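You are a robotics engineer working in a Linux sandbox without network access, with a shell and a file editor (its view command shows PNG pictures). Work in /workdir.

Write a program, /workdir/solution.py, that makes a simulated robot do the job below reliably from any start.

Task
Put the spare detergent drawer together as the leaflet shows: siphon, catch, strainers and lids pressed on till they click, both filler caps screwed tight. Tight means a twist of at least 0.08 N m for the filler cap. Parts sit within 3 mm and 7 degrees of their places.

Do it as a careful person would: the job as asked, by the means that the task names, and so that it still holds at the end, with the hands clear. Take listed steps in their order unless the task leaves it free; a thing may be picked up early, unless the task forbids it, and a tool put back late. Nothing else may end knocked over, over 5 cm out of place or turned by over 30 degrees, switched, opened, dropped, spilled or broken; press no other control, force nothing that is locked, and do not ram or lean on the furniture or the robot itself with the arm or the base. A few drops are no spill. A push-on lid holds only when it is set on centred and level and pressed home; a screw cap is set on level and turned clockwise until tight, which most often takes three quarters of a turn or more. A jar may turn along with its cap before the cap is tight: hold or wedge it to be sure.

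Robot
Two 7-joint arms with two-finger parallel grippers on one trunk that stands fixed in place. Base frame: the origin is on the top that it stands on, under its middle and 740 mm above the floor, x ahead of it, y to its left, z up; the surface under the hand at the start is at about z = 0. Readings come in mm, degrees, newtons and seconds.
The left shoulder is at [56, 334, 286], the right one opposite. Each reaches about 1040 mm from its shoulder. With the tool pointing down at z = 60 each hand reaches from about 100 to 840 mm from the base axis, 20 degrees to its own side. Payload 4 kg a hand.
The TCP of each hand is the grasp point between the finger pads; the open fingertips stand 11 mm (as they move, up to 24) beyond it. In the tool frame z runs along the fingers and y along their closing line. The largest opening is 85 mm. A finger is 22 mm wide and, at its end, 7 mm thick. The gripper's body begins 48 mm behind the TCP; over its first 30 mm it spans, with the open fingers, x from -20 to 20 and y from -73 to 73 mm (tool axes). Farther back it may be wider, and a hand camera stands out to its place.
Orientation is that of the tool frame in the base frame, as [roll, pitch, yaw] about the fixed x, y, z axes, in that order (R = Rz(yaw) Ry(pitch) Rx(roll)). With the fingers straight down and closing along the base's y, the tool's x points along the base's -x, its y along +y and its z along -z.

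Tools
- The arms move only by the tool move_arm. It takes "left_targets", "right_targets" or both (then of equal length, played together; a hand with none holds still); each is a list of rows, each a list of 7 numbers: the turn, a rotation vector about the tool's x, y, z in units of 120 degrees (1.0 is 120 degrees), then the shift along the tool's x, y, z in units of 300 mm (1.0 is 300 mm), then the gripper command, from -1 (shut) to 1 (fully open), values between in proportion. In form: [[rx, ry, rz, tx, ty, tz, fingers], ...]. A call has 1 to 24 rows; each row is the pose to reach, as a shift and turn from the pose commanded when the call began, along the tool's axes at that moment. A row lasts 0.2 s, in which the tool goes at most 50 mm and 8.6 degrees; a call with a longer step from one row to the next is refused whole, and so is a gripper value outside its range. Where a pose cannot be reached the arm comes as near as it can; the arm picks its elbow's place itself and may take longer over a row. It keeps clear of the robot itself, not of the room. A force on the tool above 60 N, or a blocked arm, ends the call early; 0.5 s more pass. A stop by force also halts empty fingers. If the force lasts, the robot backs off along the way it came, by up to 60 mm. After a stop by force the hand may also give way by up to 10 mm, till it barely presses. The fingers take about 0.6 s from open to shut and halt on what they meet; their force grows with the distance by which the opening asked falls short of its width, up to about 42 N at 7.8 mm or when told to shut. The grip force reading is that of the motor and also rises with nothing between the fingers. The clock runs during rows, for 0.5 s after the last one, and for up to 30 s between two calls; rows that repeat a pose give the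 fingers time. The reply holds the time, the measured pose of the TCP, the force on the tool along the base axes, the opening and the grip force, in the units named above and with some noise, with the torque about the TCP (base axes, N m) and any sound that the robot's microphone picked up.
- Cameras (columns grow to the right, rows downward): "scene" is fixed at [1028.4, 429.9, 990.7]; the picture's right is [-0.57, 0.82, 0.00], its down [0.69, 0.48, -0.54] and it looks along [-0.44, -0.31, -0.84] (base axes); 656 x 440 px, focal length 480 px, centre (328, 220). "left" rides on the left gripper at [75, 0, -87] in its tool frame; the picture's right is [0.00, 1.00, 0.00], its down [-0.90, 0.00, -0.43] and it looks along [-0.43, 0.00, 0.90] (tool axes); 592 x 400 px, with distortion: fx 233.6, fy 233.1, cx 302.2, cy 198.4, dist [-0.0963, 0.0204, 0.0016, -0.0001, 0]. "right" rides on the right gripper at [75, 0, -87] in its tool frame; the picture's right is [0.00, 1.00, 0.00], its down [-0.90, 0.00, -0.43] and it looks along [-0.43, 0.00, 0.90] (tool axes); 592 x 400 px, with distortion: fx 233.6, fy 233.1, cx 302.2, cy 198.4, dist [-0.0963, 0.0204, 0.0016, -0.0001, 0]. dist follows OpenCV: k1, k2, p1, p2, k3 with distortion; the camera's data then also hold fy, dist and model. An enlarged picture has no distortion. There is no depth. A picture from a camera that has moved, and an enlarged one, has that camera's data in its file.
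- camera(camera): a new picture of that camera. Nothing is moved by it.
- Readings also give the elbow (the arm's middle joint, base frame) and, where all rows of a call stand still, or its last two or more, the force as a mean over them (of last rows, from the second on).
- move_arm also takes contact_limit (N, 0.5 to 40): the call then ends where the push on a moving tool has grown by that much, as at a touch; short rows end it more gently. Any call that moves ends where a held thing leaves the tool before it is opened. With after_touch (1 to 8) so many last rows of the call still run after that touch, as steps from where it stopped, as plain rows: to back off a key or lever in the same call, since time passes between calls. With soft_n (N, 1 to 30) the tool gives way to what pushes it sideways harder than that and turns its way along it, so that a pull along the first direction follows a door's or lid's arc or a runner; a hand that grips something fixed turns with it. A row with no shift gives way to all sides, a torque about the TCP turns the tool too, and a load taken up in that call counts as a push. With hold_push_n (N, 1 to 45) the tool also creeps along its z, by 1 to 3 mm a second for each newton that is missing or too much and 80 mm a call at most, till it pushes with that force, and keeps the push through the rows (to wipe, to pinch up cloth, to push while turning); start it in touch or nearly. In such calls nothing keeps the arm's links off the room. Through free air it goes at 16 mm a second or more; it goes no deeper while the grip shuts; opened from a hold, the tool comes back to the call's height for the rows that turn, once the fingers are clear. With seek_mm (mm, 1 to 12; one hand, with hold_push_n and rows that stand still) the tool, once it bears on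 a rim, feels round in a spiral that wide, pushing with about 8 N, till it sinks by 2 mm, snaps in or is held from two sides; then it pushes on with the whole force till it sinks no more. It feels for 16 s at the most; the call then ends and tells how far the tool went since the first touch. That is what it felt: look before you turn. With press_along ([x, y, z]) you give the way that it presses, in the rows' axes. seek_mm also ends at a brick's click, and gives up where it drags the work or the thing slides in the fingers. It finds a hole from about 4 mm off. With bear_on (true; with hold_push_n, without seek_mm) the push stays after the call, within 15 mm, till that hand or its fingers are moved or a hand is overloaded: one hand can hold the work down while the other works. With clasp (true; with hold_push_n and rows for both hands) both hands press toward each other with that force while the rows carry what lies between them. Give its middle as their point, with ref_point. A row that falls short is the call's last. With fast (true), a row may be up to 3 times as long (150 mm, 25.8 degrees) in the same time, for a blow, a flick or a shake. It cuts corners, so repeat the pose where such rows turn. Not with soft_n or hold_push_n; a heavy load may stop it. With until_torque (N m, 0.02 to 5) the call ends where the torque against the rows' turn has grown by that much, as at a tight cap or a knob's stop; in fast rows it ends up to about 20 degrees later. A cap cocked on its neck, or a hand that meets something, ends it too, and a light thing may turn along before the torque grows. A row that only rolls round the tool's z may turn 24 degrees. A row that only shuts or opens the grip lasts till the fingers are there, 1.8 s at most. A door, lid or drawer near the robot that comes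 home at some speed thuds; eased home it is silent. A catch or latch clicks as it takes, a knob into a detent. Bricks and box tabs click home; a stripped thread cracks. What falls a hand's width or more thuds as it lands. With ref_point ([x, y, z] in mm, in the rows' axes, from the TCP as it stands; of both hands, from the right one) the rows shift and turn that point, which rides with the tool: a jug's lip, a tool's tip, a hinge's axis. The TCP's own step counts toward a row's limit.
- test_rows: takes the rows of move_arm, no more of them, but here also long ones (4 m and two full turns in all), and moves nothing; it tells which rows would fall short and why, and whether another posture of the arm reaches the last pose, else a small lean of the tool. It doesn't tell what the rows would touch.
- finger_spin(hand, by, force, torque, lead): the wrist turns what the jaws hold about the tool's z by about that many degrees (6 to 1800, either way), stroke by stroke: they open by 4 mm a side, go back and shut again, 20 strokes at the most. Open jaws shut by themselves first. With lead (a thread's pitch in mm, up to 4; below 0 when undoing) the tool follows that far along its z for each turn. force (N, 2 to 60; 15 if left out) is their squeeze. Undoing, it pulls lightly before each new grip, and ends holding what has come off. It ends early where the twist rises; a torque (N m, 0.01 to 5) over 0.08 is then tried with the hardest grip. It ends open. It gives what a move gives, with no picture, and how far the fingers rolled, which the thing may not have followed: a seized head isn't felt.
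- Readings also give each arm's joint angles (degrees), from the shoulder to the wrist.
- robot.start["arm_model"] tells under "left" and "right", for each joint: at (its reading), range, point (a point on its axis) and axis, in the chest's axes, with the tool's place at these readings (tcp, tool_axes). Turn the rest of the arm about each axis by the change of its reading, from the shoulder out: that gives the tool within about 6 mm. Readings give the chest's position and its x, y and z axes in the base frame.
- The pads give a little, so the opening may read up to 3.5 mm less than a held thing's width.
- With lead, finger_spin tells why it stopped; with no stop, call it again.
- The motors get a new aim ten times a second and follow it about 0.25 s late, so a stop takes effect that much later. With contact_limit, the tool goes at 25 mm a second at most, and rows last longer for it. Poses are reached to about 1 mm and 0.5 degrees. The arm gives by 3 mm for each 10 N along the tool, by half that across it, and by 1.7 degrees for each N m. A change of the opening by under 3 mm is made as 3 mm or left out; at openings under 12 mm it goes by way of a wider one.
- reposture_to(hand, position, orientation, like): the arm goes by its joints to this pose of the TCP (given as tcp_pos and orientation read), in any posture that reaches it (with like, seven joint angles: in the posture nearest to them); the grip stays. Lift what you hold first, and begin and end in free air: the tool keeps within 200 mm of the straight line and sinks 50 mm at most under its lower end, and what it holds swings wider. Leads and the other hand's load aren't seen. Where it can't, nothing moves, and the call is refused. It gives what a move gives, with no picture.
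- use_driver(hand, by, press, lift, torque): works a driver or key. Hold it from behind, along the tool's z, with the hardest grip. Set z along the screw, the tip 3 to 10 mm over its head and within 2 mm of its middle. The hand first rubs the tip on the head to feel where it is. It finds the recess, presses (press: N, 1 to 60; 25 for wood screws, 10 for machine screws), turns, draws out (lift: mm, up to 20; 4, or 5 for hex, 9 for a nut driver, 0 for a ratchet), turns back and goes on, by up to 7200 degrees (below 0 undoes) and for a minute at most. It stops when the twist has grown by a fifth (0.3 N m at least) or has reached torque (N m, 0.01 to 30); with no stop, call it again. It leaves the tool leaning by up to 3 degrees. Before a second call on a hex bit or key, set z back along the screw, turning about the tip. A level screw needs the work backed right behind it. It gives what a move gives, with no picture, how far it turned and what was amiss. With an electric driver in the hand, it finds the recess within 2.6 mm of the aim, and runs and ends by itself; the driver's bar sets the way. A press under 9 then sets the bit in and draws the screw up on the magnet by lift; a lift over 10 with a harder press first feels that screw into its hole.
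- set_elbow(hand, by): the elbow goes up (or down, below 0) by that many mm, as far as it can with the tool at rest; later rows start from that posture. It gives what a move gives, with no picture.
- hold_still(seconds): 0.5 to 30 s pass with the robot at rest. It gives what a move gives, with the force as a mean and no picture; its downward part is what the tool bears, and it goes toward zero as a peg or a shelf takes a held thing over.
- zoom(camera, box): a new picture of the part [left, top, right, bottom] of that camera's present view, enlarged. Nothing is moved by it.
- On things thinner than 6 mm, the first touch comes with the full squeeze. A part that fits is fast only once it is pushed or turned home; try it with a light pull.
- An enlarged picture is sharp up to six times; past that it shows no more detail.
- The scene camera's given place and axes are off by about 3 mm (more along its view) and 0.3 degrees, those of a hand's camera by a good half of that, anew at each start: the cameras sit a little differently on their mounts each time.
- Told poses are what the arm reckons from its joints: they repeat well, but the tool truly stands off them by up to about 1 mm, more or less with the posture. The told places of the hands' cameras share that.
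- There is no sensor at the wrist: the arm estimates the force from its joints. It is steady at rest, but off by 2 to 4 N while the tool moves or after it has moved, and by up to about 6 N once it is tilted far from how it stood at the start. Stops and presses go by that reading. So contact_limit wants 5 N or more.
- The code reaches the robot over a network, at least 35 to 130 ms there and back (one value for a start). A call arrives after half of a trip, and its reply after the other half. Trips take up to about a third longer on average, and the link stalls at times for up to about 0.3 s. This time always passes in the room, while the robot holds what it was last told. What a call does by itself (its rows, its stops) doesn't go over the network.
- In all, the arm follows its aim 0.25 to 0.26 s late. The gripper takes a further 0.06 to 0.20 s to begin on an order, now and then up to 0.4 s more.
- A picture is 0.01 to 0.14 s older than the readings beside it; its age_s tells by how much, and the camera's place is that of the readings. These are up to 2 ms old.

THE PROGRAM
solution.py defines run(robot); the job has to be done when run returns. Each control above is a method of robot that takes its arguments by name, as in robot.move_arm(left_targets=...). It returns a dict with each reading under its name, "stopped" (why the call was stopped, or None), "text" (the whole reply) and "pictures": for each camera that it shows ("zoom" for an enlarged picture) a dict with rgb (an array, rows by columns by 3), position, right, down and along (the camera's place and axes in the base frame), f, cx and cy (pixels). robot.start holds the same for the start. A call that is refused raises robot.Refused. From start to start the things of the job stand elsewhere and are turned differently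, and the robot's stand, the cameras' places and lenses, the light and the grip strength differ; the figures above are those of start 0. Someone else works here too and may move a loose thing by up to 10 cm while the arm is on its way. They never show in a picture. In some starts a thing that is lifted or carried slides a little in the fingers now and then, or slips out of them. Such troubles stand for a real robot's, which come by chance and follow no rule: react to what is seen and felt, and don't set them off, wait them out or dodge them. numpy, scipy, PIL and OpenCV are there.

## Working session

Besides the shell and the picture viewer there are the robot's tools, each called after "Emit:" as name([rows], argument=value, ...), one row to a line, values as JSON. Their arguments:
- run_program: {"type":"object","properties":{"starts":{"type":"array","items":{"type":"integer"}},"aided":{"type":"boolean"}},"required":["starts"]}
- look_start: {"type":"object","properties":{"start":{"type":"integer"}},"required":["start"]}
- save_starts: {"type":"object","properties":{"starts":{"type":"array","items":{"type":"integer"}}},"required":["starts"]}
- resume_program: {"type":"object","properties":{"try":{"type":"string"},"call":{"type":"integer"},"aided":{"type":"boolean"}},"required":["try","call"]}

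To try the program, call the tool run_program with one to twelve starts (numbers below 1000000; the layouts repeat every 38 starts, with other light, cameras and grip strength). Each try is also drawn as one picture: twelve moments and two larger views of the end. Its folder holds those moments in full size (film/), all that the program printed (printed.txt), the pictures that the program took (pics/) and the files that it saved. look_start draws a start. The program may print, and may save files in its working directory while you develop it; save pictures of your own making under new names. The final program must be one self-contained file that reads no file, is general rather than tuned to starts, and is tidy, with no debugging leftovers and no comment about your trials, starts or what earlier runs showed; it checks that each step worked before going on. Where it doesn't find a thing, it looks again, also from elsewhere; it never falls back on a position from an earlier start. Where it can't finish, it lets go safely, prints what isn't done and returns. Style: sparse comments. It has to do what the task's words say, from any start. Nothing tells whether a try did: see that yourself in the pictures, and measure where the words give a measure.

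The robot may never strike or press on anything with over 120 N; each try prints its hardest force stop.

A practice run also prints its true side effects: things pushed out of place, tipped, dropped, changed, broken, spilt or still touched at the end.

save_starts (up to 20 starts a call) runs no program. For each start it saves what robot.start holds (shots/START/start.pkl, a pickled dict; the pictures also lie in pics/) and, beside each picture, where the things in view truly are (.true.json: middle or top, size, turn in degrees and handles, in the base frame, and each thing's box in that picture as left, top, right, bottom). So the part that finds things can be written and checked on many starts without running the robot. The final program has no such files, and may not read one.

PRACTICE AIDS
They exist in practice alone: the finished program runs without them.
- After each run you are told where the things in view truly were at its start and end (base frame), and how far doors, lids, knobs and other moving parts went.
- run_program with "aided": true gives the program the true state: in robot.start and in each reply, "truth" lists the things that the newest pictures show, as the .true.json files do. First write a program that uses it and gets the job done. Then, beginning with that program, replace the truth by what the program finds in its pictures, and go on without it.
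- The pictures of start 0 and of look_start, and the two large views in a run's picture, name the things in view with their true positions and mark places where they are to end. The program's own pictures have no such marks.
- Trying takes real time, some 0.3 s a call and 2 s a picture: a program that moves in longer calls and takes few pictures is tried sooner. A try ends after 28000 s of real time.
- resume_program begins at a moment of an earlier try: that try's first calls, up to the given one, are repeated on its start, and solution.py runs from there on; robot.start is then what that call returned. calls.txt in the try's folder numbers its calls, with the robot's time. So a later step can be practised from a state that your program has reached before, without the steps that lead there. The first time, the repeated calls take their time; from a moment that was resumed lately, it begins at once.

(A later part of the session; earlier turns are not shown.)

```bash
cd /workdir && cat src/i_job.py
```

```text
# ---------------------------------------------------------------- the job

class Job(Sight):
    def close_on(self, hand, part, width, sure=Z):
        """Grip a part whose place is known best along the tool's direction sure."""
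        hand.grip(0)
        if not width - 4 < hand.opening < width + 2.5:
            closed = hand.opening
            hand.grip(max(closed, width) + 2 * PLAY)
            raise Trouble(f'the fingers closed to {closed:.0f} mm on the {part.name}')
        part.put(part.T, hand)
        hand.load, hand.held_width = part, hand.opening
        part.gripped, part.sure, part.trust, part.mishaps = part.local, unit(sure * (1, 0, 1)), 1.0, 0

    def let_go(self, hand, base=None):
        part, hand.load = hand.load, None
        if part.base is hand:
            part.put(part.T, base)
        hand.grip(hand.opening + 2 * PLAY)

    def free_height(self, hand, tool, top):
        """How far above a tool pose the hand and its load are still well clear of everything."""
        heights = np.arange(0, top, 3.0)
        boxes = hand.boxes().at(raised(np.tile(tool, (len(heights), 1, 1)), heights))
        near = (boxes.gap(self.room.obstacles()) < 6) | (lowest(boxes) < 10)
        return heights[near].max(initial=0) + 3

    def take(self, part, leg):
        """Pick a part up; if it lies otherwise than planned for, only note how it lies."""
        take, i = leg.take, leg.index
        hand, width, rise = take.hand, take.grasps.widths[i], take.rise[i]
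        planned = part.T @ take.turn[i]

        def lying():
            turns = part.T @ part.kind.symmetries
            return turns[angle_between(turns, planned).argmin()]

        def tool(height=0.0):
            return raised(lying() @ take.grasps.poses[i], height)

        self.travel(hand, tool(rise), take.q[i], tool())
        hand.grip(width + 2 * PLAY)
        for again in (False, True):  # twice if the looks from above and from close by disagree
            if part.base is None and part is not self.tray:
                self.scan(hand, hand.look(), [part])
            if not part.known or not hand.is_at(tool(rise), 10):
                return
            hand.move(tool(rise))
            height = self.free_height(hand, tool(), rise)
            hand.approach(tool(height))
            found = self.identify(part, [hand.look(around(part.shape, part.T, 12))], part.T, 0.6)
            if found.worth < 0.15 and found.score < self.SHARP:
                raise Trouble(f'the {part.name} is no longer where it was')
            stayed = np.linalg.norm(apply(found.T, part.shape.middle) - part.middle) < 2.5
            if again or stayed and (part.kind.is_small or found.worth > 0.75 * part.worth):
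                break
            hand.move(tool(rise))
        part.put(found.T)
        if not hand.is_at(tool(height), 15):
            return self.rise(hand)
        hand.approach(tool(height))
        if gripper_boxes(width).at(tool()).gap(self.room.obstacles(part))[0] < -0.5:
            hand.grip(width + 2 * LEAST_PLAY)
        part.glimpses = []
        hand.move(tool(), contact_limit=12)
        self.close_on(hand, part, width, hand.T[2, :3])
        self.rise(hand)
        self.check_load(hand)

    def in_the_way(self, part):
        """A loose part that stands close to another one and is easy to take, if there is any."""
        for other in self.parts:
            if other is not part and other.known and other.base is None and other.gripped is None:
                boxes = other.shape.boxes.at(other.T)
                close = boxes.gap(part.shape.boxes.at(part.T), 60.0)[0] < 10 + 0.6 * boxes.beyond(Z[None])[0, 0]
                if close and not Planner(self.room, other).is_cramped():
                    return other
        return None

    def easier_place(self, part, planner):
        """The twist that takes a part that is hemmed in or far off to where a hand can take it, or else that way."""
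        obstacles, choices, random = self.room.obstacles(part), [], np.random.default_rng(planner.failures)
        now, rolls = part.shape.boxes.at(part.T).gap(obstacles)[0], part.kind.turns > 4 and abs(part.T[2, 2]) < 0.5
        for bearing, by, swing in itertools.product(range(0, 360, 20), (14, 28, 50), range(-40, 41, 20)):
            twist = np.r_[by * turn(Z, bearing) @ X, np.radians(swing) * Z]
            poses = np.array([twisted(part.T, share * twist, part.middle) for share in (0.3, 0.65, 1)])
            way = part.shape.boxes.at(poses)
            gaps = np.minimum(way.gap(obstacles, 30.0), self.room.wall_gap(way))
            far = min(np.linalg.norm(part.middle + twist[:3] - hand.arm.shoulder) for hand in self.hands)
            rolls_off = rolls and np.linalg.norm(np.cross(twist[:3], part.T[:3, 2])) > 15
            if gaps.min() > min(now, 0) - 1 and not rolls_off:
                whim = random.uniform(0, 3 * planner.failures)
                choices.append((0.1 * by + 0.1 * abs(swing) - gaps[-1] + 0.5 * max(far - 850, 0) + whim, twist))
        if not choices:
            raise Trouble(f'the {part.name} is wedged in')
        twists = [twist for _, twist in sorted(choices, key=lambda choice: choice[0])]
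        good = (twist for twist in twists[:50:2] if planner.can_take(twisted(part.T, twist, part.middle)))
        return next(good, twists[0])

    def drag(self, part, planner):
        """Drag a part that neither hand can take, with the shut fingertips on top of it."""
        middle, T, twist = part.middle, part.T, self.easier_place(part, planner)
        top = middle + (part.shape.boxes.at(T).beyond(Z[None])[0, 0] - middle[2]) * Z
        tools = [pose(turn(Z, yaw) @ turn(Y, 180 + lean), top + 4 * Z)
                 @ pose(p=(11 * np.sign(lean), 0, abs(lean) / 8 - fingertip(0)))
                 for yaw in range(0, 360, 20) for lean in (0, -25, 25, -45, 45, 58)]
        touches = Grasps((inverse(T) @ tool, 0, 0.0) for tool in tools)
        offers = [Offers(self.room, hand, part, T, touches, 0.1) for hand in self.hands]
        offer = min(offers, key=lambda offer: offer.cost.min())
        if not feasible([offer]):
            part.forget()
            raise Trouble(f'neither hand can get at the {part.name}')
        hand, i = offer.hand, offer.cost.argmin()
        tool = T @ offer.turn[i] @ touches.poses[i]

        def has_moved(slack):
            self.scan(hand, hand.look(), [part])
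            return not part.known or np.abs(part.middle - middle).max() > slack or abs(part.T[2, 2] - T[2, 2]) > 0.15

        self.travel(hand, shifted(tool, offer.rise[i] * Z), offer.q[i], tool)
        hand.grip(0)
        part.tumbled = True
        if not has_moved(4):
            part.glimpses = []
            hand.approach(shifted(tool, 8 * Z))
            hand.feel(shifted(tool, (middle[2] - top[2] - 8) * Z), 2, contact_limit=6)
            hand.feel(twisted(hand.aim, twist, middle), 4, hold_push_n=8, press_along=(-hand.T[2, :3]).tolist())
            self.rise(hand)
            if not has_moved(2):
                raise Trouble(f'the {part.name} does not budge')

    def hand_over(self, part, meeting):
        first, second = part.base, part.base.other

        def tool(distance):
            return part.T @ meeting.grasp @ pose(p=-distance * Z)

        self.travel(first, meeting.giving, meeting.first)
        self.check_load(first)
        self.travel(second, tool(70), meeting.second)
        second.grip(meeting.width + 2 * PLAY)
        start = second.aim
        try:
            for distance in (70, 28):
                if distance < 70:
                    second.approach(tool(distance))
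                views = [second.look(around(part.shape, part.T, 8))]
                found = self.measure(part, views, spread(1.2, 0.7))
                if found.score < 0.35:
                    raise Trouble(f'the {second.name} hand does not see the {part.name}')
                self.note_hold(part, found, views)
            second.move(tool(0), contact_limit=10)
            self.close_on(second, part, meeting.width)
        except Trouble:
            second.feel(start, 20)
            raise
        self.let_go(first)
        first.move(first.aim @ pose(p=-70 * Z), 20)
        self.check_load(second)

    def set_down(self, part, leg):
        hand, give = part.base, leg.give

        def tool(height=0.0):
            return raised(leg.target @ give.turn[0] @ inverse(part.local), height)

        self.travel(hand, tool(give.rise[0]), give.q[0], tool())
        hand.approach(tool(self.free_height(hand, tool(), give.rise[0]) + 10))
        hand.feel(tool(-4), 3, contact_limit=6)
        self.let_go(hand)
        part.put(leg.target)
        self.rise(hand)

    def feel_in(self, hand, part, tool):
        """Dip the part at likely spots round its reckoned seat until it gets past the rim."""
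        seat, ahead = part.home[:3, :3], hand.T[:3, 0] * (1, 1, 0)
        random = np.random.default_rng(0)
        guesses = random.normal(size=(900, 2)) * 0.7 + random.normal(size=(900, 1)) * 0.8 * (unit(ahead) @ seat)[:2]
        guesses = np.r_[[[0, 0]], guesses[:700], np.clip(2.2 * guesses[700:], -4.5, 4.5)]
        chances = np.ones(len(guesses))
        nearness = np.exp(-(((guesses[:, None] - guesses) / part.play) ** 2).sum(-1) / 2)
        for height in (part.offset[2], part.entry + 2.5) if part.berth else ():
            hand.move(shifted(tool(height), -part.berth * seat[:, 1]), 6, contact_limit=18)
        for attempt in range(20):
            spot = seat[:, :2] @ guesses[(nearness @ chances).argmax() if attempt else 0]
            hand.move(shifted(tool(part.entry + 2.5), spot), 6, **({} if attempt else {'contact_limit': 18}))
            hand.feel(shifted(tool(part.entry - 4), spot), 1.2, contact_limit=6)
            if part.offset[2] < part.entry - (2 if part.joint == 'screw' else 3):
                return
            chances *= 1 - 0.95 * np.exp(-(((guesses - part.offset[:2]) / part.play) ** 4).sum(-1))
        raise Trouble(f'the {part.name} does not go into its place')

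    def press(self, hand, clicks):
        """Push harder and harder until there is a click, making up for the arm's giving way sideways."""
        start, rest = hand.T[:3, 3], hand.force
        inward = (hand.arm.shoulder - start) * (1, 1, 0) / 750
        aside, per_newton = np.zeros(3), 0.2 * inward * (inward @ inward)
        for force in (12, 20, 28, 36, 45):
            if hand.clicks > clicks:
                break
            hand.push(force, aside=force * per_newton - aside)
            aside = force * per_newton
            per_newton = (aside + ((hand.force - rest) / 6 + start - hand.T[:3, 3]) * (1, 1, 0)) / force
        if hand.clicks <= clicks:
            hand.feel(shifted(hand.aim, -2.5 * Z), 0.5, 3)
        hand.push(8, 4, aside=-0.75 * aside)
        return hand.clicks > clicks

    def press_on_top(self, hand, part, clicks):
        """Press a part that stands in its seat with the shut fingertips."""
        top = apply(part.home, part.shape.high * Z)
        self.rise(hand, top[2] + 20)
        hand.grip(0)
        tip = apply(hand.T, (-9 * np.clip(4 * hand.T[2, 0], -1, 1), 0, fingertip(0)))
        over = shifted(hand.T, top - tip)
        hand.approach(shifted(over, 10 * Z))
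        hand.feel(shifted(over, -4 * Z), 2, contact_limit=6)
        return self.press(hand, clicks)

    def has_popped(self):
        """Whether a joint has been heard to pop open and not to click again."""
        return sum(hand.clicks for hand in self.hands) < sum(part.fast and part.joint == 'click' for part in self.parts)

    def is_tight(self, hand, cap):
        """Grip the cap, pin the drawer to the table through it and feel whether the cap resists turning."""
        hand.grip(0)
        if abs(hand.opening - hand.held_width) > 3:
            hand.grip(hand.held_width + 2 * PLAY)
            cap.forget()
            raise Trouble(f'the {cap.name} has come off its neck')
        hand.push(15, 5)
        start = hand.moment[2]
        for _ in range(6):
            hand.push(15, 3, 2)
            if hand.moment[2] - start > 0.35:
                break
        tight = hand.moment[2] - start > 0.35
        hand.push(1, 4)
        hand.grip(hand.held_width + 2 * PLAY)
        return tight

    def centre_on(self, hand, cap):
        """Set the open fingers upright round the cap, their tips just above the lid."""
        hand.grip(hand.held_width + 2 * PLAY)
        self.check_drawer(hand, cap)
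        upright = aligned(hand.T[:3, 2], -Z) @ hand.T[:3, :3]
        hand.feel(pose(upright, cap.home[:3, 3] + (fingertip(hand.held_width) + 2.5) * Z), 4, contact_limit=8)

    def press_lid(self, hand, cap):
        """Press a lid home again, with a fingertip on either side of its cap."""
        hand.grip(hand.held_width + PLAY)
        hand.feel(shifted(hand.aim, -10 * Z), 2, contact_limit=6)
        self.press(hand, hand.clicks)
        hand.feel(shifted(hand.aim, 5 * Z))
        self.centre_on(hand, cap)

    def screw(self, hand, cap):
        self.let_go(hand, cap.parent)
        self.centre_on(hand, cap)
        for _ in range(10):
            reply = hand.call('finger_spin', hand=hand.name, by=180, torque=0.06, lead=3)
            self.centre_on(hand, cap)
            tight = reply['stopped'] and self.is_tight(hand, cap)
            if self.has_popped():
                self.press_lid(hand, cap)
            if tight:
                return
        raise Trouble(f'the {cap.name} does not get tight')

    def insert(self, part, give):
        """Put a held part in its place; if things stand otherwise than planned for, only note how."""
        hand, rise = part.base, give.rise[0]

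        def tool(height=0.0):
            return shifted(part.home @ give.turn[0], height * Z) @ inverse(part.local)

        if part.joint == 'screw':
            sweep = hand.boxes().at(tool() @ part.kind.symmetries[::2]).flat()
            if sweep.gap(self.room.other_arm(hand, 20))[0] < 0:
                self.make_way(hand.other, sweep)
        self.travel(hand, tool(rise), give.q[0], tool())
        for close in (False, True):
            if close:
                hand.move(tool(rise))
                hand.approach(tool(self.free_height(hand, tool(), rise)))
            before = tool()
            self.check_load(hand)
            self.check_drawer(hand, part)
            if np.linalg.norm((tool() - before)[:3, 3]) > 12 or angle_between(tool(), before) > 8:
                return self.rise(hand)
        clicks = hand.clicks
        self.feel_in(hand, part, tool)
        hand.feel(shifted(hand.aim, -(part.offset[2] + 1) * Z), 4, contact_limit=8)
        if part.joint == 'screw':
            self.screw(hand, part)
        elif part.joint == 'click':
            self.press(hand, clicks)
            self.let_go(hand, part.parent)
            part.put(part.home, part.parent)
            if hand.clicks <= clicks and not self.press_on_top(hand, part, clicks):
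                raise Trouble(f'the {part.name} does not click')
        else:
            if part.offset[2] > 2:
                hand.push(12)
                hand.push(1, 5)
            if part.offset[2] > 3.5:
                raise Trouble(f'the {part.name} sticks on its way in')
            self.let_go(hand, part.parent)
        part.put(part.home, part.parent)
        part.fast, part.tumbled = True, False
        self.rise(hand, 130)
        if part.joint == 'click' and self.has_popped():
            self.press_on_top(hand, part, hand.clicks)
            self.rise(hand, 130)
        self.check_drawer(hand, part)
        if part.joint == 'loose':
            views = [hand.look(around(part.shape, part.T, 10))]
            if self.measure(part, views, spread((0.7, 0.7, 2), 1)).score < 0.2:
                part.forget()
                raise Trouble(f'the {part.name} has not stayed in its place')

    def better_place(self, waiting, failures):
        """A pose near the drawer's own at which the hands can reach the seats of some parts."""
        tray, now = self.tray, self.tray.T
        built, drawer = self.built()
        seats = apply(inverse(now), [apply(part.home, part.shape.middle) for part in waiting])
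        shoulders = np.array([hand.arm.shoulder for hand in self.hands])
        obstacles, choices = self.room.obstacles(*built), []
        for bearing, by, swing in itertools.product(range(0, 360, 20), (20, 40, 65, 90), range(-27, 28, 9)):
            twist = np.r_[by * turn(Z, bearing) @ X, np.radians(swing) * Z]
            way = np.array([twisted(now, share * twist, now[:3, 3]) for share in (0.35, 0.7, 1)])
            radii = np.linalg.norm((apply(way[-1], seats)[:, None] - shoulders)[..., :2], axis=-1)
            room = np.minimum(radii - 245, 715 - radii).max(1).min()
            if drawer.boxes.at(way).gap(obstacles).min() > 2:
                choices.append((0.15 * by + 0.2 * abs(swing) - min(room, 13), way[-1]))
        for _, T in sorted(choices, key=lambda choice: choice[0])[:40]:
            tray.put(T)
            good = all(Planner(self.room, part, failures).can_seat(8) for part in waiting)
            tray.put(now)
            if good:
                return T
        raise Trouble(f'the place of the {waiting[0].name} is out of reach')

    def slide_drawer(self, failures):
        """Slide the drawer a little by its flap, away from the arm that it stands too close to."""
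        flap = self.parts[0]
        target = self.better_place([part for part in self.parts if not part.fast], failures)
        take = min(Planner(self.room, flap).at_rest(flap.T), key=lambda offer: offer.cost.min())
        hand, i = take.hand, take.cost.argmin()
        if not flap.fast or not np.isfinite(take.cost[i]):
            raise Trouble('the drawer cannot be slid')

        def tool(height=0.0):
            return shifted(flap.T @ take.turn[i] @ take.grasps.poses[i], height * Z)

        self.travel(hand, tool(take.rise[i]), take.q[i], tool())
        hand.grip(take.grasps.widths[i] + 2 * PLAY)
        self.check_drawer(hand, flap)
        hand.move(tool(take.rise[i]))
        hand.move(tool(), contact_limit=12)
        hand.grip(0)
        self.tray.put(target)
        hand.feel(tool(), 3, contact_limit=20)
        hand.grip(take.grasps.widths[i] + 2 * PLAY)
        self.rise(hand, 130)
        self.check_drawer(hand, flap)

    def vessels_near(self, point):
        """The tanks and the tray that a small part may have fallen into from a point, the likeliest first."""
        vessels = [t for t in self.things if t.kind.is_vessel and (t.fast or t is self.tray) and t.distance(point) < 60]
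        return sorted(vessels, key=lambda t: t.distance(point) + 20 * (t is self.tray))

    def recover(self, part):
        """After a step has gone wrong: see who still holds what, and get the hands clear."""
        part.mishaps += 1
        if part.gripped is not None and not part.known:
            part.gripped, part.looks, part.hideouts = None, 0, self.vessels_near(part.last_seen)
        if part.tumbled and part.base is None and part.mishaps % 4 == 0:
            part.forget()
        for hand in self.hands:
            with contextlib.suppress(Trouble):
                if hand.load:
                    hand.feel(hand.aim, stay=3)
            with contextlib.suppress(Trouble):
                self.rise(hand)

    def find_again(self, part, failures=0):
        part.tumbled = True
        centre, radius = (self.tray.middle, 450) if part.last_seen is None else (part.last_seen, 130)
        self.search([part], centre * (1, 1, 0), radius + 50 * failures, (200, 330), [])

    def persist(self, part, step, done):
        """Repeat a step with a part until something is done, in other ways where it fails."""
        failures = 0
        for count in range(40):
            if done():
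                return
            try:
                if not part.known and part.looks > 15 and part.hideouts and part.is_pourable:
                    self.get_out(part, part.hideouts[0])
                    continue
                if not part.known:
                    self.find_again(part, failures)
                step(part, Planner(self.room, part, failures + count // 8))
            except Trouble:
                failures += 1
                if failures > 12 or part.looks > 90:
                    raise
                self.recover(part)
        raise Trouble(f'the {part.name} does not get to its place')

    def follow(self, part, leg):
        if not part.carried:
            self.take(part, leg)
        elif leg.meeting:
            self.hand_over(part, leg.meeting)
        elif leg.target is not None:
            self.set_down(part, leg)
        else:
            self.insert(part, leg.give)

    def toward_seat(self, part, planner):
        if not part.carried and not planner.can_seat():
            self.slide_drawer(planner.failures)
        elif planner.is_cramped() and not self.vessel_round(part, part.T) and (other := self.in_the_way(part)):
            self.put_aside(other)
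        elif planner.can_take():
            self.follow(part, planner.next_leg(part.carried and part.mishaps > 1))
        elif part.is_pourable and (vessel := self.vessel_round(part, part.T)):
            self.get_out(part, vessel)
        else:
            self.drag(part, planner)

    def toward_table(self, part, planner):
        if planner.can_take():
            self.follow(part, planner.next_leg(by_table=True))
        else:
            self.drag(part, planner)

    def put_aside(self, part):
        part.fast, part.gripped = False, None
        self.persist(part, self.toward_table, lambda: part.gripped is not None and part.known and not part.carried)

    def get_out(self, part, vessel):
        """Get a part out of a tank or the tray that it has fallen into."""
        for thing in self.parts:
            if thing.base is vessel and thing.joint == 'loose':
                self.put_aside(thing)
        seated, stood = vessel.fast, vessel.T

        def empty(_, planner):
            self.pour(vessel, *planner.pouring(stood))

        def put_back(_, planner):
            leg = planner.failures < 2 and planner.has_room(stood, 0) and planner.carry(stood)
            self.set_down(vessel, leg or planner.next_leg(by_table=True))

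        part.forget()
        part.looks, part.hideouts = 0, [other for other in part.hideouts if other is not vessel]
        vessel.fast, vessel.content = False, part
        with contextlib.suppress(Trouble):
            self.persist(vessel, empty, lambda: vessel.content is None)
            if not seated:
                self.find_again(part)
        if not seated:
            self.persist(vessel, put_back, lambda: not vessel.carried)

    def pour(self, vessel, leg, tools, spot):
        if not vessel.carried:
            return self.take(vessel, leg)
        hand = vessel.base
        self.travel(hand, tools[0], leg.give.q[0], tools[-1])
        for tool in tools[1:]:
            hand.approach(tool)
        for height in (15, 0, 15, 0, 15, 0):
            hand.move(shifted(tools[-1], height * Z))
        hand.move(shifted(tools[-1], 30 * Z), 3)
        vessel.content.last_seen, vessel.content = spot, None
        self.rise(hand)

    def next_part(self):
        return next((part for part in self.parts if not part.fast), None)

    def assemble(self):
        """Bring the parts to their places in the leaflet's order, also those that had to come out again."""
        for _ in range(3 * len(self.parts)):
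            if part := self.next_part():
                self.persist(part, self.toward_seat, lambda: self.next_part() is not part)

    def withdraw(self):
        """Set down what is still held and get the hands clear."""
        for hand in self.hands:
            with contextlib.suppress(Trouble):
                leg = hand.load and Planner(self.room, hand.load).next_leg(by_table=True)
                if leg and leg.target is not None:
                    self.set_down(hand.load, leg)
            with contextlib.suppress(Trouble):
                if hand.load:
                    hand.feel(shifted(hand.aim, -lowest(hand.boxes().at(hand.T))[0] * Z), contact_limit=6)
                    self.let_go(hand)
                self.rise(hand, 180)


def run(robot):
    job = Job(robot)
    try:
        job.survey()
        job.assemble()
    except Exception as trouble:
        print(f'Stopped: {trouble}.')
    job.withdraw()
    undone = [part.name for part in job.parts if not part.fast] + ['a joint that popped open'] * job.has_popped()
    print('Not done: ' + ', '.join(undone) + '.' if undone else 'The drawer is put together.')
```

View /workdir/runs/069_start581/film.png

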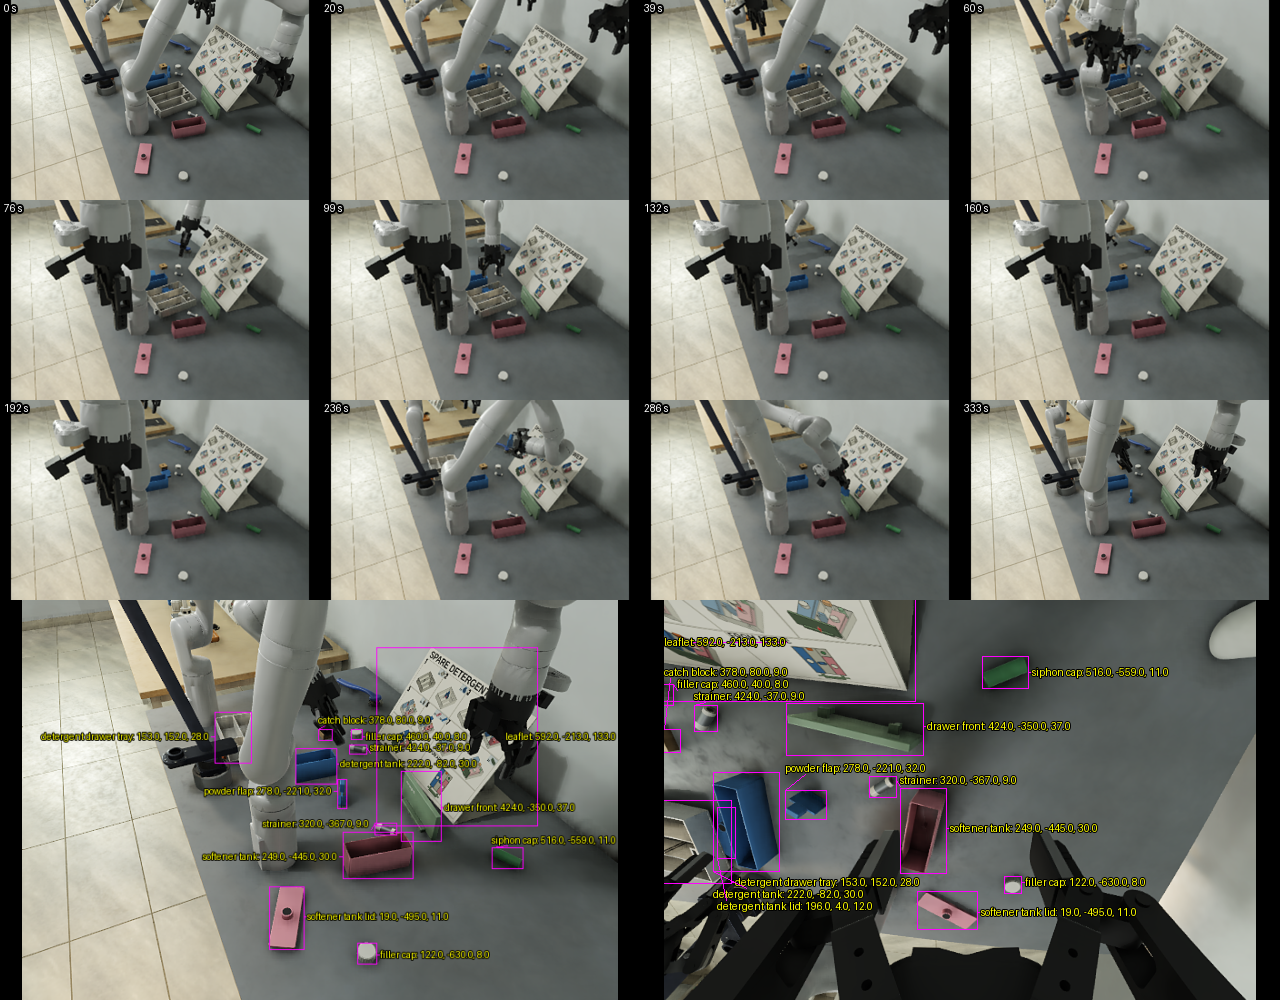

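```bash
cd /workdir && cat src/f_plan.py
```

```text
# ---------------------------------------------------------------- free space and routes

TRAVEL = 98.0  # height that clears every part
OVERHEAD = Boxes(*zip(block(3000, (-150, 2000), (810, 1500)).box))
SWIVELS = np.array([-50.0, -30, -15, 0, 15, 30, 50])


def lowest(boxes):
    return -boxes.beyond(-Z[None])[:, 0]


def raised(tools, height):
    """Tool poses lifted by a height, on a way that is square to the fingers' closing line."""
    up = Z - tools[..., :3, 1] * tools[..., 2:3, 1]
    return shifted(tools, np.asarray(height)[..., None] * up / up[..., 2:])


class Room:
    """What is known to stand in the way."""

    def __init__(self, hands, leaflet, things):
        self.hands, self.leaflet, self.things = hands, leaflet, things
        self.clutter, self.table = [], [hand.arm.shoulder[:2] for hand in hands]
        lean = turn(Y, -13.8)
        mast = [block((-118, 68), 58, (78, 102)), block((-230, -50), 160, (720, 920)),
                Solid(block(38, 38, (0, 680)).points @ lean.T + (-12, 0, 95), axes=lean)]
        self.mast = Shape(mast + [lathe([(110, 0), (110, 80)])], step=200)
        self.fixtures = Boxes(*zip(*(solid.box for solid in mast))) + balls([(0, 0, z) for z in (10, 35, 60)], 53)
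        for hand in hands:
            column = [np.r_[hand.arm.shoulder[:2], z] for z in range(10, 240, 30)]
            self.fixtures += balls(column + [hand.arm.shoulder], [50] * len(column) + [70])
        self.floor_plan = np.empty((0, 2))
        for hand in hands:
            self.widen(hand.arm.shoulder[None], 110)
            self.widen(hand.body(hand.q).poses[0, :, :3, 3], 75)

    def widen(self, points, radius):
        """Walls lie outside the convex outline of all that stands in the room."""
        discs = (points[:, None, :2] + circle(2 * radius, 0, sides=12)[:, :2]).reshape(-1, 2)
        hull = ConvexHull(np.r_[self.floor_plan, discs])
        self.floor_plan = hull.points[hull.vertices]
        self.outward, self.extent = np.c_[hull.equations[:, :2], np.zeros(len(hull.equations))], -hull.equations[:, 2]

    def take_in(self, thing):
        """A thing that lies on the table shows that there is table, and room round it."""
        if thing is self.leaflet:
            self.widen(apply(thing.T, thing.shape.corners), 1)
        elif thing.tumbled:
            back = self.leaflet.T[:3, 1]  # it may have rolled right up to the wall there
            excess = max(thing.middle @ back + 90 - (self.floor_plan @ back[:2]).max(), 0)
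            if thing.trust > SURE:
                self.widen(thing.middle[None] - excess * back, 90)
        else:
            self.widen(thing.middle[None], 90 if thing.last_seen is not None else 130)
            self.table.append(thing.middle[:2])

    def wall_gap(self, boxes, bold=True):
        """The gap to that outline; if bold, it lies farther out on the side from which the leaflet is read."""
        leeway = 130 * (1 - self.outward @ self.leaflet.T[:3, 1]) if bold and self.leaflet.known else 0
        return (self.extent + leeway - boxes.beyond(self.outward)).min(1)

    def tall(self):
        """The robot's own trunk, the leaflet, and the room above it, where a shelf may hang on the wall."""
        if not self.leaflet.known:
            return self.fixtures + OVERHEAD.at(pose(p=-1000 * Y))
        return self.fixtures + (self.leaflet.shape.boxes.at(np.eye(4), 6) + OVERHEAD).at(self.leaflet.T)

    def obstacles(self, *without, clutter=True):
        standing = [t for t in self.things if t.known and t not in without and not t.carried]
        return sum([t.shape.boxes.at(t.T) for t in standing] + self.clutter * clutter, self.tall())

    def screens(self, without=()):
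        """The shapes and poses of what may hide a thing from a camera."""
        known = [t for t in self.things + [self.leaflet] if t.known and t not in without]
        return [(t.shape, t.T) for t in known] + [(self.mast, np.eye(4))]

    def gap(self, hand, q, fixed):
        body = hand.body(q)
        return np.minimum.reduce([body.gap(fixed), self.wall_gap(body) + 15, lowest(body) - 70])

    def other_arm(self, hand, margin):
        body = hand.other.body(hand.other.q)
        return Boxes(body.poses[0], body.half, body.margin + margin)

    def postures(self, hand, tools, ends=None):
        """Cost and joint angles of the best posture for each tool pose, from which its end can be reached."""
        arm, count = hand.arm, len(tools)
        swivel = np.tile(SWIVELS, count)
        cost, q = 0.012 * np.abs(swivel), None
        for T in (tools,) if ends is None else (ends, tools):
            last, q = q, arm.postures(np.repeat(T, len(SWIVELS), 0), swivel)
            room = np.minimum(arm.room(q), np.minimum(q[:, 3], np.abs(q[:, 5])) - 6)
            cost += np.where(room < 4, np.inf, 0.004 * np.maximum(22 - room, 0) ** 2)
            cost[np.abs(q - (q if last is None else last))[:, 3:].max(1) > 60] = np.inf
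            live = np.flatnonzero(np.isfinite(cost))
            if len(live):
                links = arm.links(q[live])[0]
                gap = np.minimum.reduce([links.gap(self.tall()), self.wall_gap(links), lowest(links) - 80])
                cost[live] += np.where(gap < 0, np.inf, 0.03 * np.maximum(15 - gap, 0) ** 2)
                cost[live] -= 0.03 * np.minimum(self.wall_gap(links, False), 0)
            gap = gripper_boxes(40).at(T).gap(self.fixtures, 30.0)
            risk = np.where(gap < (-3 if T is tools else -20), np.inf, 0.012 * (30 - gap) ** 2)
            for missed in hand.missed:
                apart = np.linalg.norm(T[:, :3, 3] - missed[:3, 3], axis=1) / 70 + angle_between(T, missed) / 40
                risk += 8 * np.exp(-apart ** 2)
            cost += np.repeat(risk, len(SWIVELS))
        cost += 0.004 * np.abs(q - hand.q).max(1)
        best = cost.reshape(count, -1).argmin(1) + len(SWIVELS) * np.arange(count)
        return cost[best], q[best]

    def route(self, hand, goal):
        """Postures to pass through on the way to the goal, or None: a lazy search over via points."""
        arm, fixed = hand.arm, self.obstacles() + self.other_arm(hand, 15)
        ends = np.array([hand.q, goal])
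        end_gaps, end_tools = self.gap(hand, ends, fixed), arm.forward(ends)[2]
        if end_gaps[1] < -3:
            return None
        random = np.random.default_rng(0)
        raised = [arm.follow(ends, shifted(end_tools, height * Z), 6)[0] for height in (60, 150, 280)]
        between = ends[0] + random.uniform(size=(150, 1)) * (ends[1] - ends[0])
        between += random.normal(size=(150, 7)) * (20, 15, 15, 20, 20, 20, 15) - (0, 10, 0, 15, 0, 0, 0)
        vias = np.vstack(raised + [ends * (1, 0, 1, 0.8, 1, 1, 1), between])
        nodes = np.r_[ends, vias[(arm.room(vias) > 5) & (self.gap(hand, vias, fixed) > 14)][:45]]
        lengths = np.abs(nodes[:, None] - nodes).max(-1) + 20
        checked = set()

        def is_clear(a, b):
            path = nodes[a] + np.linspace(0, 1, int(lengths[a, b] / 1.5))[:, None] * (nodes[b] - nodes[a])
            away = np.linalg.norm(arm.forward(path)[2][:, None, :3, 3] - end_tools[:, :3, 3], axis=-1)
            return (self.gap(hand, path, fixed) > np.minimum(14, (end_gaps - 2 + 0.15 * away).min(1))).all()

        while len(checked) < 200:
            before, chain = dijkstra(lengths, indices=0, return_predecessors=True)[1], [1]
            if before[1] < 0:
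                break
            while chain[0]:
                chain.insert(0, before[chain[0]])
            for a, b in zip(chain, chain[1:]):
                if (a, b) not in checked:
                    checked.add((a, b))
                    if not is_clear(a, b):
                        lengths[a, b] = lengths[b, a] = 0
                        break
            else:
                return nodes[chain[1:]]
        return None

    def refuges(self, hand, avoid):
        """High postures of a hand, on its own side, that keep well away from some boxes; the nearest first."""
        random = np.random.default_rng(0)
        upright = random.uniform((-170, -20, 0, 20, 0, 50, 0), (170, 20, 0, 100, 0, 100, 0), (1500, 7))
        q = hand.q + random.uniform(size=upright.shape) ** 0.7 * (upright - hand.q) * (1, 1, 1, 1, 1, 1, 0)
        q = np.clip(q, hand.arm.limits[:, 0] + 12, hand.arm.limits[:, 1] - 12)
        q = q[(self.gap(hand, q, self.tall()) > 14) & (lowest(hand.body(q)) > 200)]
        gap = hand.body(q).gap(avoid, 120.0)
        side = hand.arm.forward(q)[2][:, 1, 3] * np.sign(hand.arm.shoulder[1])
        cost = np.abs(q - hand.q).max(1) - 1.2 * gap + 6 * np.maximum(25 - gap, 0) + 0.5 * np.maximum(120 - side, 0)
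        return q[np.argsort(cost)]


# ---------------------------------------------------------------- choosing grasps

def cheapest(costs, count):
    order = np.argsort(costs)[:count]
    return order[np.isfinite(costs[order])]


def feasible(offers, limit=np.inf):
    return any((offer.cost < limit).any() for offer in offers)


class Offers:
    """For each grasp of a thing at a pose: what it costs a hand, over all symmetric turns of the thing."""

    def __init__(self, room, hand, thing, T, grasps, tilt_cost=0.025, most_tilt=61, squeeze=0.0):
        turns = T @ thing.kind.symmetries
        tools = turns[:, None] @ grasps.poses
        tilt = np.degrees(np.arccos(np.clip(-tools[..., 2, 2], -1, 1)))
        cost, rise = np.where(tilt < most_tilt, tilt_cost * tilt, np.inf), np.zeros(tilt.shape)
        obstacles, slack = room.obstacles(thing), 0 if grasps is thing.kind.grasps else 2.5
        foot = lowest(thing.shape.boxes.at(turns)).max()
        for width in np.unique(grasps.widths):
            live = np.nonzero(np.isfinite(cost) & (grasps.widths == width))
            if len(live[0]):
                gripper = gripper_boxes(width).at(tools[live])
                low = lowest(gripper)
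                gap = np.minimum(gripper.gap(obstacles), room.wall_gap(gripper) + 4 * slack)
                narrow = 1.5 * np.exp(-gap.clip(-3) / 2.5) + 8 * (gap < -slack)
                cost[live] += np.where(np.minimum(gap + squeeze, low - 0.2) < -slack, np.inf, narrow)
                rise[live] = TRAVEL - np.minimum(low, foot)
        live, self.q = np.nonzero(np.isfinite(cost)), np.zeros(cost.shape + (7,))
        if len(live[0]):
            extra, self.q[live] = room.postures(hand, raised(tools[live], rise[live]), tools[live])
            cost[live] += extra
        best = cost.argmin(0), np.arange(len(grasps.poses))
        self.hand, self.grasps, self.cost = hand, grasps, cost[best]
        self.turn, self.rise, self.q = thing.kind.symmetries[best[0]], rise[best], self.q[best]


class Leg:
    """The next stretch of a part's way: which hand and grasp, and where it goes from there."""

    def __init__(self, cost, take, index, give=None, target=None, meeting=None):
        self.cost, self.take, self.index, self.give = cost, take, index, give
        self.target, self.meeting = target, meeting


def best_leg(legs):
    return min((leg for leg in legs if leg and np.isfinite(leg.cost)), key=lambda leg: leg.cost, default=None)


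class Planner:
    """Finds a way to a part's seat: straight, by way of the other hand, or by way of the table."""

    HANDOVER, RELAY, DEAD_END = 7.0, 12.0, 100.0

    def __init__(self, room, part, failures=0):
        self.room, self.part, self.failures = room, part, failures
        # random extra costs, so that other grasps are tried after a failure
        self.whims = np.random.default_rng(failures).uniform(0, min(failures, 4) * 1.5, len(part.kind.grasps.costs))
        self.seats = {hand: self.at_seat(hand, part.kind.grasps) for hand in room.hands}

    def takes(self):
        part = self.part
        return self.in_hand(part.base) if part.carried else self.at_rest(part.T, PLAY - LEAST_PLAY)

    def can_seat(self, awkward=15):
        """Whether a hand reaches the seat; an awkward reach counts only at every other attempt."""
        return feasible(self.seats.values(), np.inf if self.failures % 2 else awkward)

    def can_take(self, T=None):
        """Whether a hand can take the part, here or at a pose; awkward grasps are given up if they keep failing."""
        limit = 25 if self.failures > 3 and self.failures % 2 == 0 else np.inf
        return feasible(self.takes if T is None else self.at_rest(T), limit)

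    def is_cramped(self):
        return not feasible(self.takes, 12)

    def at_seat(self, hand, grasps):
        most_tilt = 10 if self.part.joint == 'screw' else 55
        return Offers(self.room, hand, self.part, self.part.home, grasps, 0.08, most_tilt)

    def at_rest(self, T, squeeze=0.0):
        room, part = self.room, self.part
        offers = [Offers(room, hand, part, T, part.kind.grasps, squeeze=squeeze) for hand in room.hands]
        for offer in offers:
            offer.cost = offer.cost + offer.grasps.costs + self.whims
        return offers

    def in_hand(self, hand):
        """The grasp that a hand truly has, as an offer."""
        grasps = Grasps([(inverse(self.part.local), int(round(hand.opening)), 0.0)])
        return [types.SimpleNamespace(hand=hand, grasps=grasps, cost=np.zeros(1))]

    def next_leg(self, by_table=False):
        best = self.onward(self.takes, True)
        least = min(take.cost.min() for take in self.takes)
        if by_table:
            best = best_leg(self.relays(True)) or best
        elif best is None or best.cost > least + self.RELAY + 8:
            best = best_leg([best, *self.relays()])
        if best is None or best.cost > self.DEAD_END:
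            best = best_leg([best, *self.relays(True)])
        if best is None:
            raise Trouble(f'there is no way to bring the {self.part.name} to its place')
        return best

    def onward(self, takes, with_meeting):
        """The best leg that goes straight to the seat or into the other hand."""
        legs = []
        for take in takes:
            own = take.grasps is not self.part.kind.grasps
            give = self.at_seat(take.hand, take.grasps) if own else self.seats[take.hand]
            cost = take.cost + give.cost + 0.5 * take.grasps.costs
            legs.append(Leg(cost.min(), take, cost.argmin(), give))
        best = best_leg(legs)
        pairs = sorted((pair for take in takes for pair in self.pairs(take)), key=lambda pair: pair[0])
        for cost, take, index, grasp, width in pairs[:10]:
            if best and cost >= best.cost:
                break
            meeting = self.meeting(take, index, grasp, width) if with_meeting else True
            if meeting:
                return Leg(cost, take, index, meeting=meeting)
        return best

    def pairs(self, take):
        """Grasps for the two hands that leave each other room and do not quite face each other."""
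        seat, turns = self.seats[take.hand.other], self.part.kind.symmetries
        turns = turns[::max(1, len(turns) // 4)] if len(take.cost) > 1 else turns
        second = seat.cost + 1.5 * seat.grasps.costs + self.whims
        best = cheapest(second, 24)
        for width in np.unique(seat.grasps.widths[best]):
            rows = best[seat.grasps.widths[best] == width]
            grasps = (turns @ seat.grasps.poses[rows, None]).reshape(-1, 4, 4)
            for i in cheapest(take.cost, 24):
                own = take.grasps.poses[i]
                gap = gripper_boxes(width).at(grasps).gap(gripper_boxes(take.grasps.widths[i]).at(own))
                facing = np.degrees(np.arccos(np.clip(grasps[:, :3, 2] @ own[:3, 2], -1, 1)))
                cost = np.repeat(second[rows], len(turns)) + 3 * np.exp(-gap / 4) + 0.1 * np.maximum(facing - 125, 0)
                for k in np.flatnonzero((gap > 1.5) & (facing < 153)):
                    yield self.HANDOVER + take.cost[i] + cost[k], take, i, grasps[k], width

    def meeting(self, take, index, grasp, width):
        """Postures in which the second hand can come to its grasp on the part that the first one holds."""
        room, first, second = self.room, take.hand, take.hand.other
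        own = take.grasps.poses[index]
        turns = Rotation.random(2500, random_state=0).as_matrix()
        turns = turns[((turns @ own[:3, 2])[:, 2] < -0.1) & ((turns @ grasp[:3, 2])[:, 2] < -0.1)]
        if not len(turns):
            return None
        held = np.tile(np.eye(4), (len(turns), 1, 1))
        held[:, :3, :3] = turns
        held[:, :3, 3] = np.random.default_rng(0).uniform((170, -180, 150), (460, 180, 300), (len(turns), 3))
        giving, taking = held @ own, held @ grasp
        cost_a, qa = room.postures(first, giving, giving @ pose(p=-70 * Z))
        cost_b, qb = room.postures(second, taking @ pose(p=-70 * Z), taking)
        cost, obstacles = cost_a + cost_b + 0.01 * held[:, 2, 3], room.obstacles(self.part)
        for k in cheapest(cost, 60):
            a = gripper_boxes(take.grasps.widths[index]).at(giving[k]) + self.part.shape.boxes.at(held[k])
            b = gripper_boxes(width).at(taking[k])
            links_a, links_b = first.arm.links(qa[k])[0], second.arm.links(qb[k])[0]
            apart = min(links_b.gap(Boxes(links_a.poses[0], links_a.half, links_a.margin) + a), links_a.gap(b))
            if min(apart, (a + b).gap(obstacles), lowest(a + b) - 85, room.wall_gap(a + b)) > 15:
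                return types.SimpleNamespace(giving=giving[k], first=qa[k], second=qb[k], grasp=grasp, width=width)
        return None

    def free_spots(self, obstacles, radius, count):
        """Roomy spots on the table that both hands reach."""
        room = self.room
        footprint = Delaunay(np.array(room.table))
        spots = np.array(list(itertools.product(range(120, 640, 20), range(-440, 441, 20), [0])), float)
        spots = spots[footprint.find_simplex(spots[:, :2]) >= 0]
        space = balls(spots[:, None] + 20 * Z, 0).gap(obstacles, 150.0) - radius
        far = np.max([np.linalg.norm(spots - hand.arm.shoulder * (1, 1, 0), axis=1) for hand in room.hands], 0)
        worth = np.minimum(space, 70) - 0.4 * np.maximum(far - 480, 0)
        worth[space <= -0.5 * radius] = -np.inf
        for _ in range(count):
            spot = spots[worth.argmax()]
            worth[np.linalg.norm(spots - spot, axis=1) < 110] = -np.inf
            yield spot

    def has_room(self, T, gap=12):
        return self.part.shape.boxes.at(T).gap(self.room.obstacles(self.part)).min() > gap

    def carry(self, T, most_tilt=61):
        """The best leg that takes the part to a pose."""
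        legs = []
        for take in self.takes:
            give = Offers(self.room, take.hand, self.part, T, take.grasps, most_tilt=most_tilt)
            cost = take.cost + give.cost + self.RELAY
            legs.append(Leg(cost.min(), take, cost.argmin(), give, T))
        return best_leg(legs)

    def relays(self, any_way=False):
        """Legs that set the part down on a free spot from which it is easier to go on."""
        part, kind = self.part, self.part.kind
        lying = min(kind.rests, key=lambda rest: np.abs(rest[2, :3] @ kind.symmetries[:, :3, :3]
                                                        - part.T[2, :3]).sum(1).min())
        rests = [lying] + [rest for rest in kind.rests if rest is not lying and (rest[2, 2] > 0.99 or any_way)]
        for spot, rest in itertools.product(self.free_spots(self.room.obstacles(part), part.shape.reach, 3), rests):
            for yaw in range(0, 360 // kind.turns if rest[2, 2] > 0.99 else 360, 60):
                T = pose(turn(Z, yaw), spot) @ rest
                if self.has_room(T) and (leg := self.carry(T)):
                    onward = self.onward(self.at_rest(T), False)
                    leg.cost += onward.cost if onward else self.DEAD_END
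                    yield leg

    def pouring(self, stood):
        """A leg to a free spot, the tool poses that tip a vessel over one end there, and the spot."""
        room, shape = self.room, self.part.shape
        spots = np.roll(list(self.free_spots(room.obstacles() + shape.boxes.at(stood), 60, 8)), -self.failures, 0)
        for low, spot, pitch, end in itertools.product((30, 75), spots, (140, 125), (shape.low[1], shape.high[1])):
            tipping = np.array([pose(turn(X, np.sign(end) * (less - pitch)), height * Z)
                                for less, height in ((60, TRAVEL + 60), (60, low + 20), (30, low + 10), (0, low))])
            ways = [pose(turn(Z, yaw), spot) @ tipping @ pose(p=(0, -end, -shape.high[2])) for yaw in range(0, 360, 20)]
            legs = [(self.carry(way[-1], 86), way) for way in ways if self.has_room(way)]
            for leg, way in sorted((pair for pair in legs if pair[0]), key=lambda pair: pair[0].cost):
                give, i = leg.give, leg.index
                tools = way @ give.turn[i] @ give.grasps.poses[i]
                q, reached = give.hand.arm.follow(np.tile(give.q[i], (len(way), 1)), tools, 8)
                body = give.hand.arm.links(q)[0] + gripper_boxes(give.grasps.widths[i]).at(tools)
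                if reached.all() and np.minimum(body.gap(room.obstacles(self.part)), room.wall_gap(body)).min() > 8:
                    return leg, tools, spot
        raise Trouble(f'the {self.part.name} cannot be emptied')
```

```bash
cd /workdir && cut -c1-110 runs/069_start581/calls.txt | head -80; ls runs/069_start581/pics | grep png | tr '\n' ' '
```

```text
1 1.9 s move_arm
2 2.0 s zoom
3 2.2 s zoom
4 2.3 s zoom
5 5.3 s move_arm
6 5.4 s zoom
7 5.5 s zoom
8 5.7 s zoom
9 7.2 s zoom
10 7.3 s zoom
11 7.5 s zoom
12 15.1 s zoom
13 16.3 s zoom
14 16.5 s zoom
15 16.8 s zoom
16 17.0 s zoom
17 17.3 s zoom
18 17.5 s zoom
19 17.7 s zoom
20 17.9 s zoom
21 19.8 s zoom
22 20.0 s zoom
23 20.1 s zoom
24 20.3 s zoom
25 20.5 s zoom
26 20.8 s zoom
27 21.1 s zoom
28 21.3 s zoom
29 21.7 s zoom
30 21.9 s zoom
31 22.1 s zoom
32 22.5 s zoom
33 22.8 s zoom
34 23.0 s zoom
35 23.2 s zoom
36 23.4 s zoom
37 23.7 s zoom
38 23.9 s zoom
39 24.1 s zoom
40 24.2 s zoom
41 24.4 s zoom
42 24.6 s zoom
43 25.2 s zoom
44 25.4 s zoom
45 25.6 s zoom
46 25.9 s zoom
47 26.1 s zoom
48 27.3 s zoom
49 27.5 s zoom
50 27.7 s zoom
51 27.9 s zoom
52 28.2 s zoom
53 28.4 s zoom
54 28.6 s zoom
55 33.5 s reposture_to
56 33.7 s zoom
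57 34.4 s zoom
58 34.7 s zoom
59 34.9 s zoom
60 35.1 s zoom
61 35.4 s zoom
62 35.6 s zoom
63 35.9 s zoom
64 36.2 s zoom
65 36.4 s zoom
66 36.7 s zoom
67 36.9 s zoom
68 37.2 s zoom
69 37.4 s zoom
70 37.6 s zoom
71 38.4 s zoom
72 38.6 s zoom
73 38.7 s zoom
74 38.9 s zoom
75 39.2 s zoom
76 46.1 s reposture_to
77 46.2 s zoom
78 46.8 s zoom
79 47.2 s zoom
80 47.4 s zoom
000_left.png 000_right.png 000_scene.png 002_zoom.png 003_zoom.png 004_zoom.png 007_zoom.png 008_zoom.png 009_zoom.png 010_zoom.png 011_zoom.png 012_zoom.png 013_zoom.png 015_zoom.png 016_zoom.png 017_zoom.png 018_zoom.png 019_zoom.png 020_zoom.png 021_zoom.png 022_zoom.png 023_zoom.png 024_zoom.png 025_zoom.png 027_zoom.png 028_zoom.png 029_zoom.png 030_zoom.png 031_zoom.png 032_zoom.png 033_zoom.png 034_zoom.png 035_zoom.png 036_zoom.png 037_zoom.png 038_zoom.png 039_zoom.png 040_zoom.png 041_zoom.png 042_zoom.png 043_zoom.png 044_zoom.png 045_zoom.png 046_zoom.png 048_zoom.png 049_zoom.png 050_zoom.png 051_zoom.png 052_zoom.png 053_zoom.png 054_zoom.png 055_zoom.png 056_zoom.png 057_zoom.png 058_zoom.png 061_zoom.png 062_zoom.png 063_zoom.png 064_zoom.png 065_zoom.png 066_zoom.png 067_zoom.png 068_zoom.png 069_zoom.png 070_zoom.png 071_zoom.png 072_zoom.png 073_zoom.png 074_zoom.png 075_zoom.png 076_zoom.png 077_zoom.png 079_zoom.png 080_zoom.png 081_zoom.png 084_zoom.png 085_zoom.png 086_zoom.png 087_zoom.png 088_zoom.png 089_zoom.png 090_zoom.png 095_zoom.png 096_zoom.png 100_zoom.png 106_zoom.png 111_zoom.png 112_zoom.png 113_zoom.png 114_zoom.png 116_zoom.png 117_zoom.png 118_zoom.png 119_zoom.png 120_zoom.png 124_zoom.png 125_zoom.png 126_zoom.png 127_zoom.png 128_zoom.png 129_zoom.png 130_zoom.png 131_zoom.png 133_zoom.png 134_zoom.png 135_zoom.png 139_zoom.png 140_zoom.png 141_zoom.png 142_zoom.png 143_zoom.png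 144_zoom.png 145_zoom.png 146_zoom.png 147_zoom.png 148_zoom.png 149_zoom.png 154_zoom.png 159_zoom.png 200_zoom.png 201_zoom.png 202_zoom.png 203_zoom.png 204_zoom.png 205_zoom.png 206_zoom.png 207_zoom.png 208_zoom.png 209_zoom.png 210_zoom.png 211_zoom.png 215_zoom.png 220_zoom.png 223_zoom.png 226_zoom.png 228_zoom.png 234_zoom.png 237_zoom.png 238_zoom.png 239_zoom.png 240_zoom.png 241_zoom.png 242_zoom.png 254_zoom.png 255_zoom.png 256_zoom.png 257_zoom.png 258_zoom.png 259_zoom.png 269_zoom.png 270_zoom.png 272_zoom.png 273_zoom.png 274_zoom.png 275_zoom.png 
```

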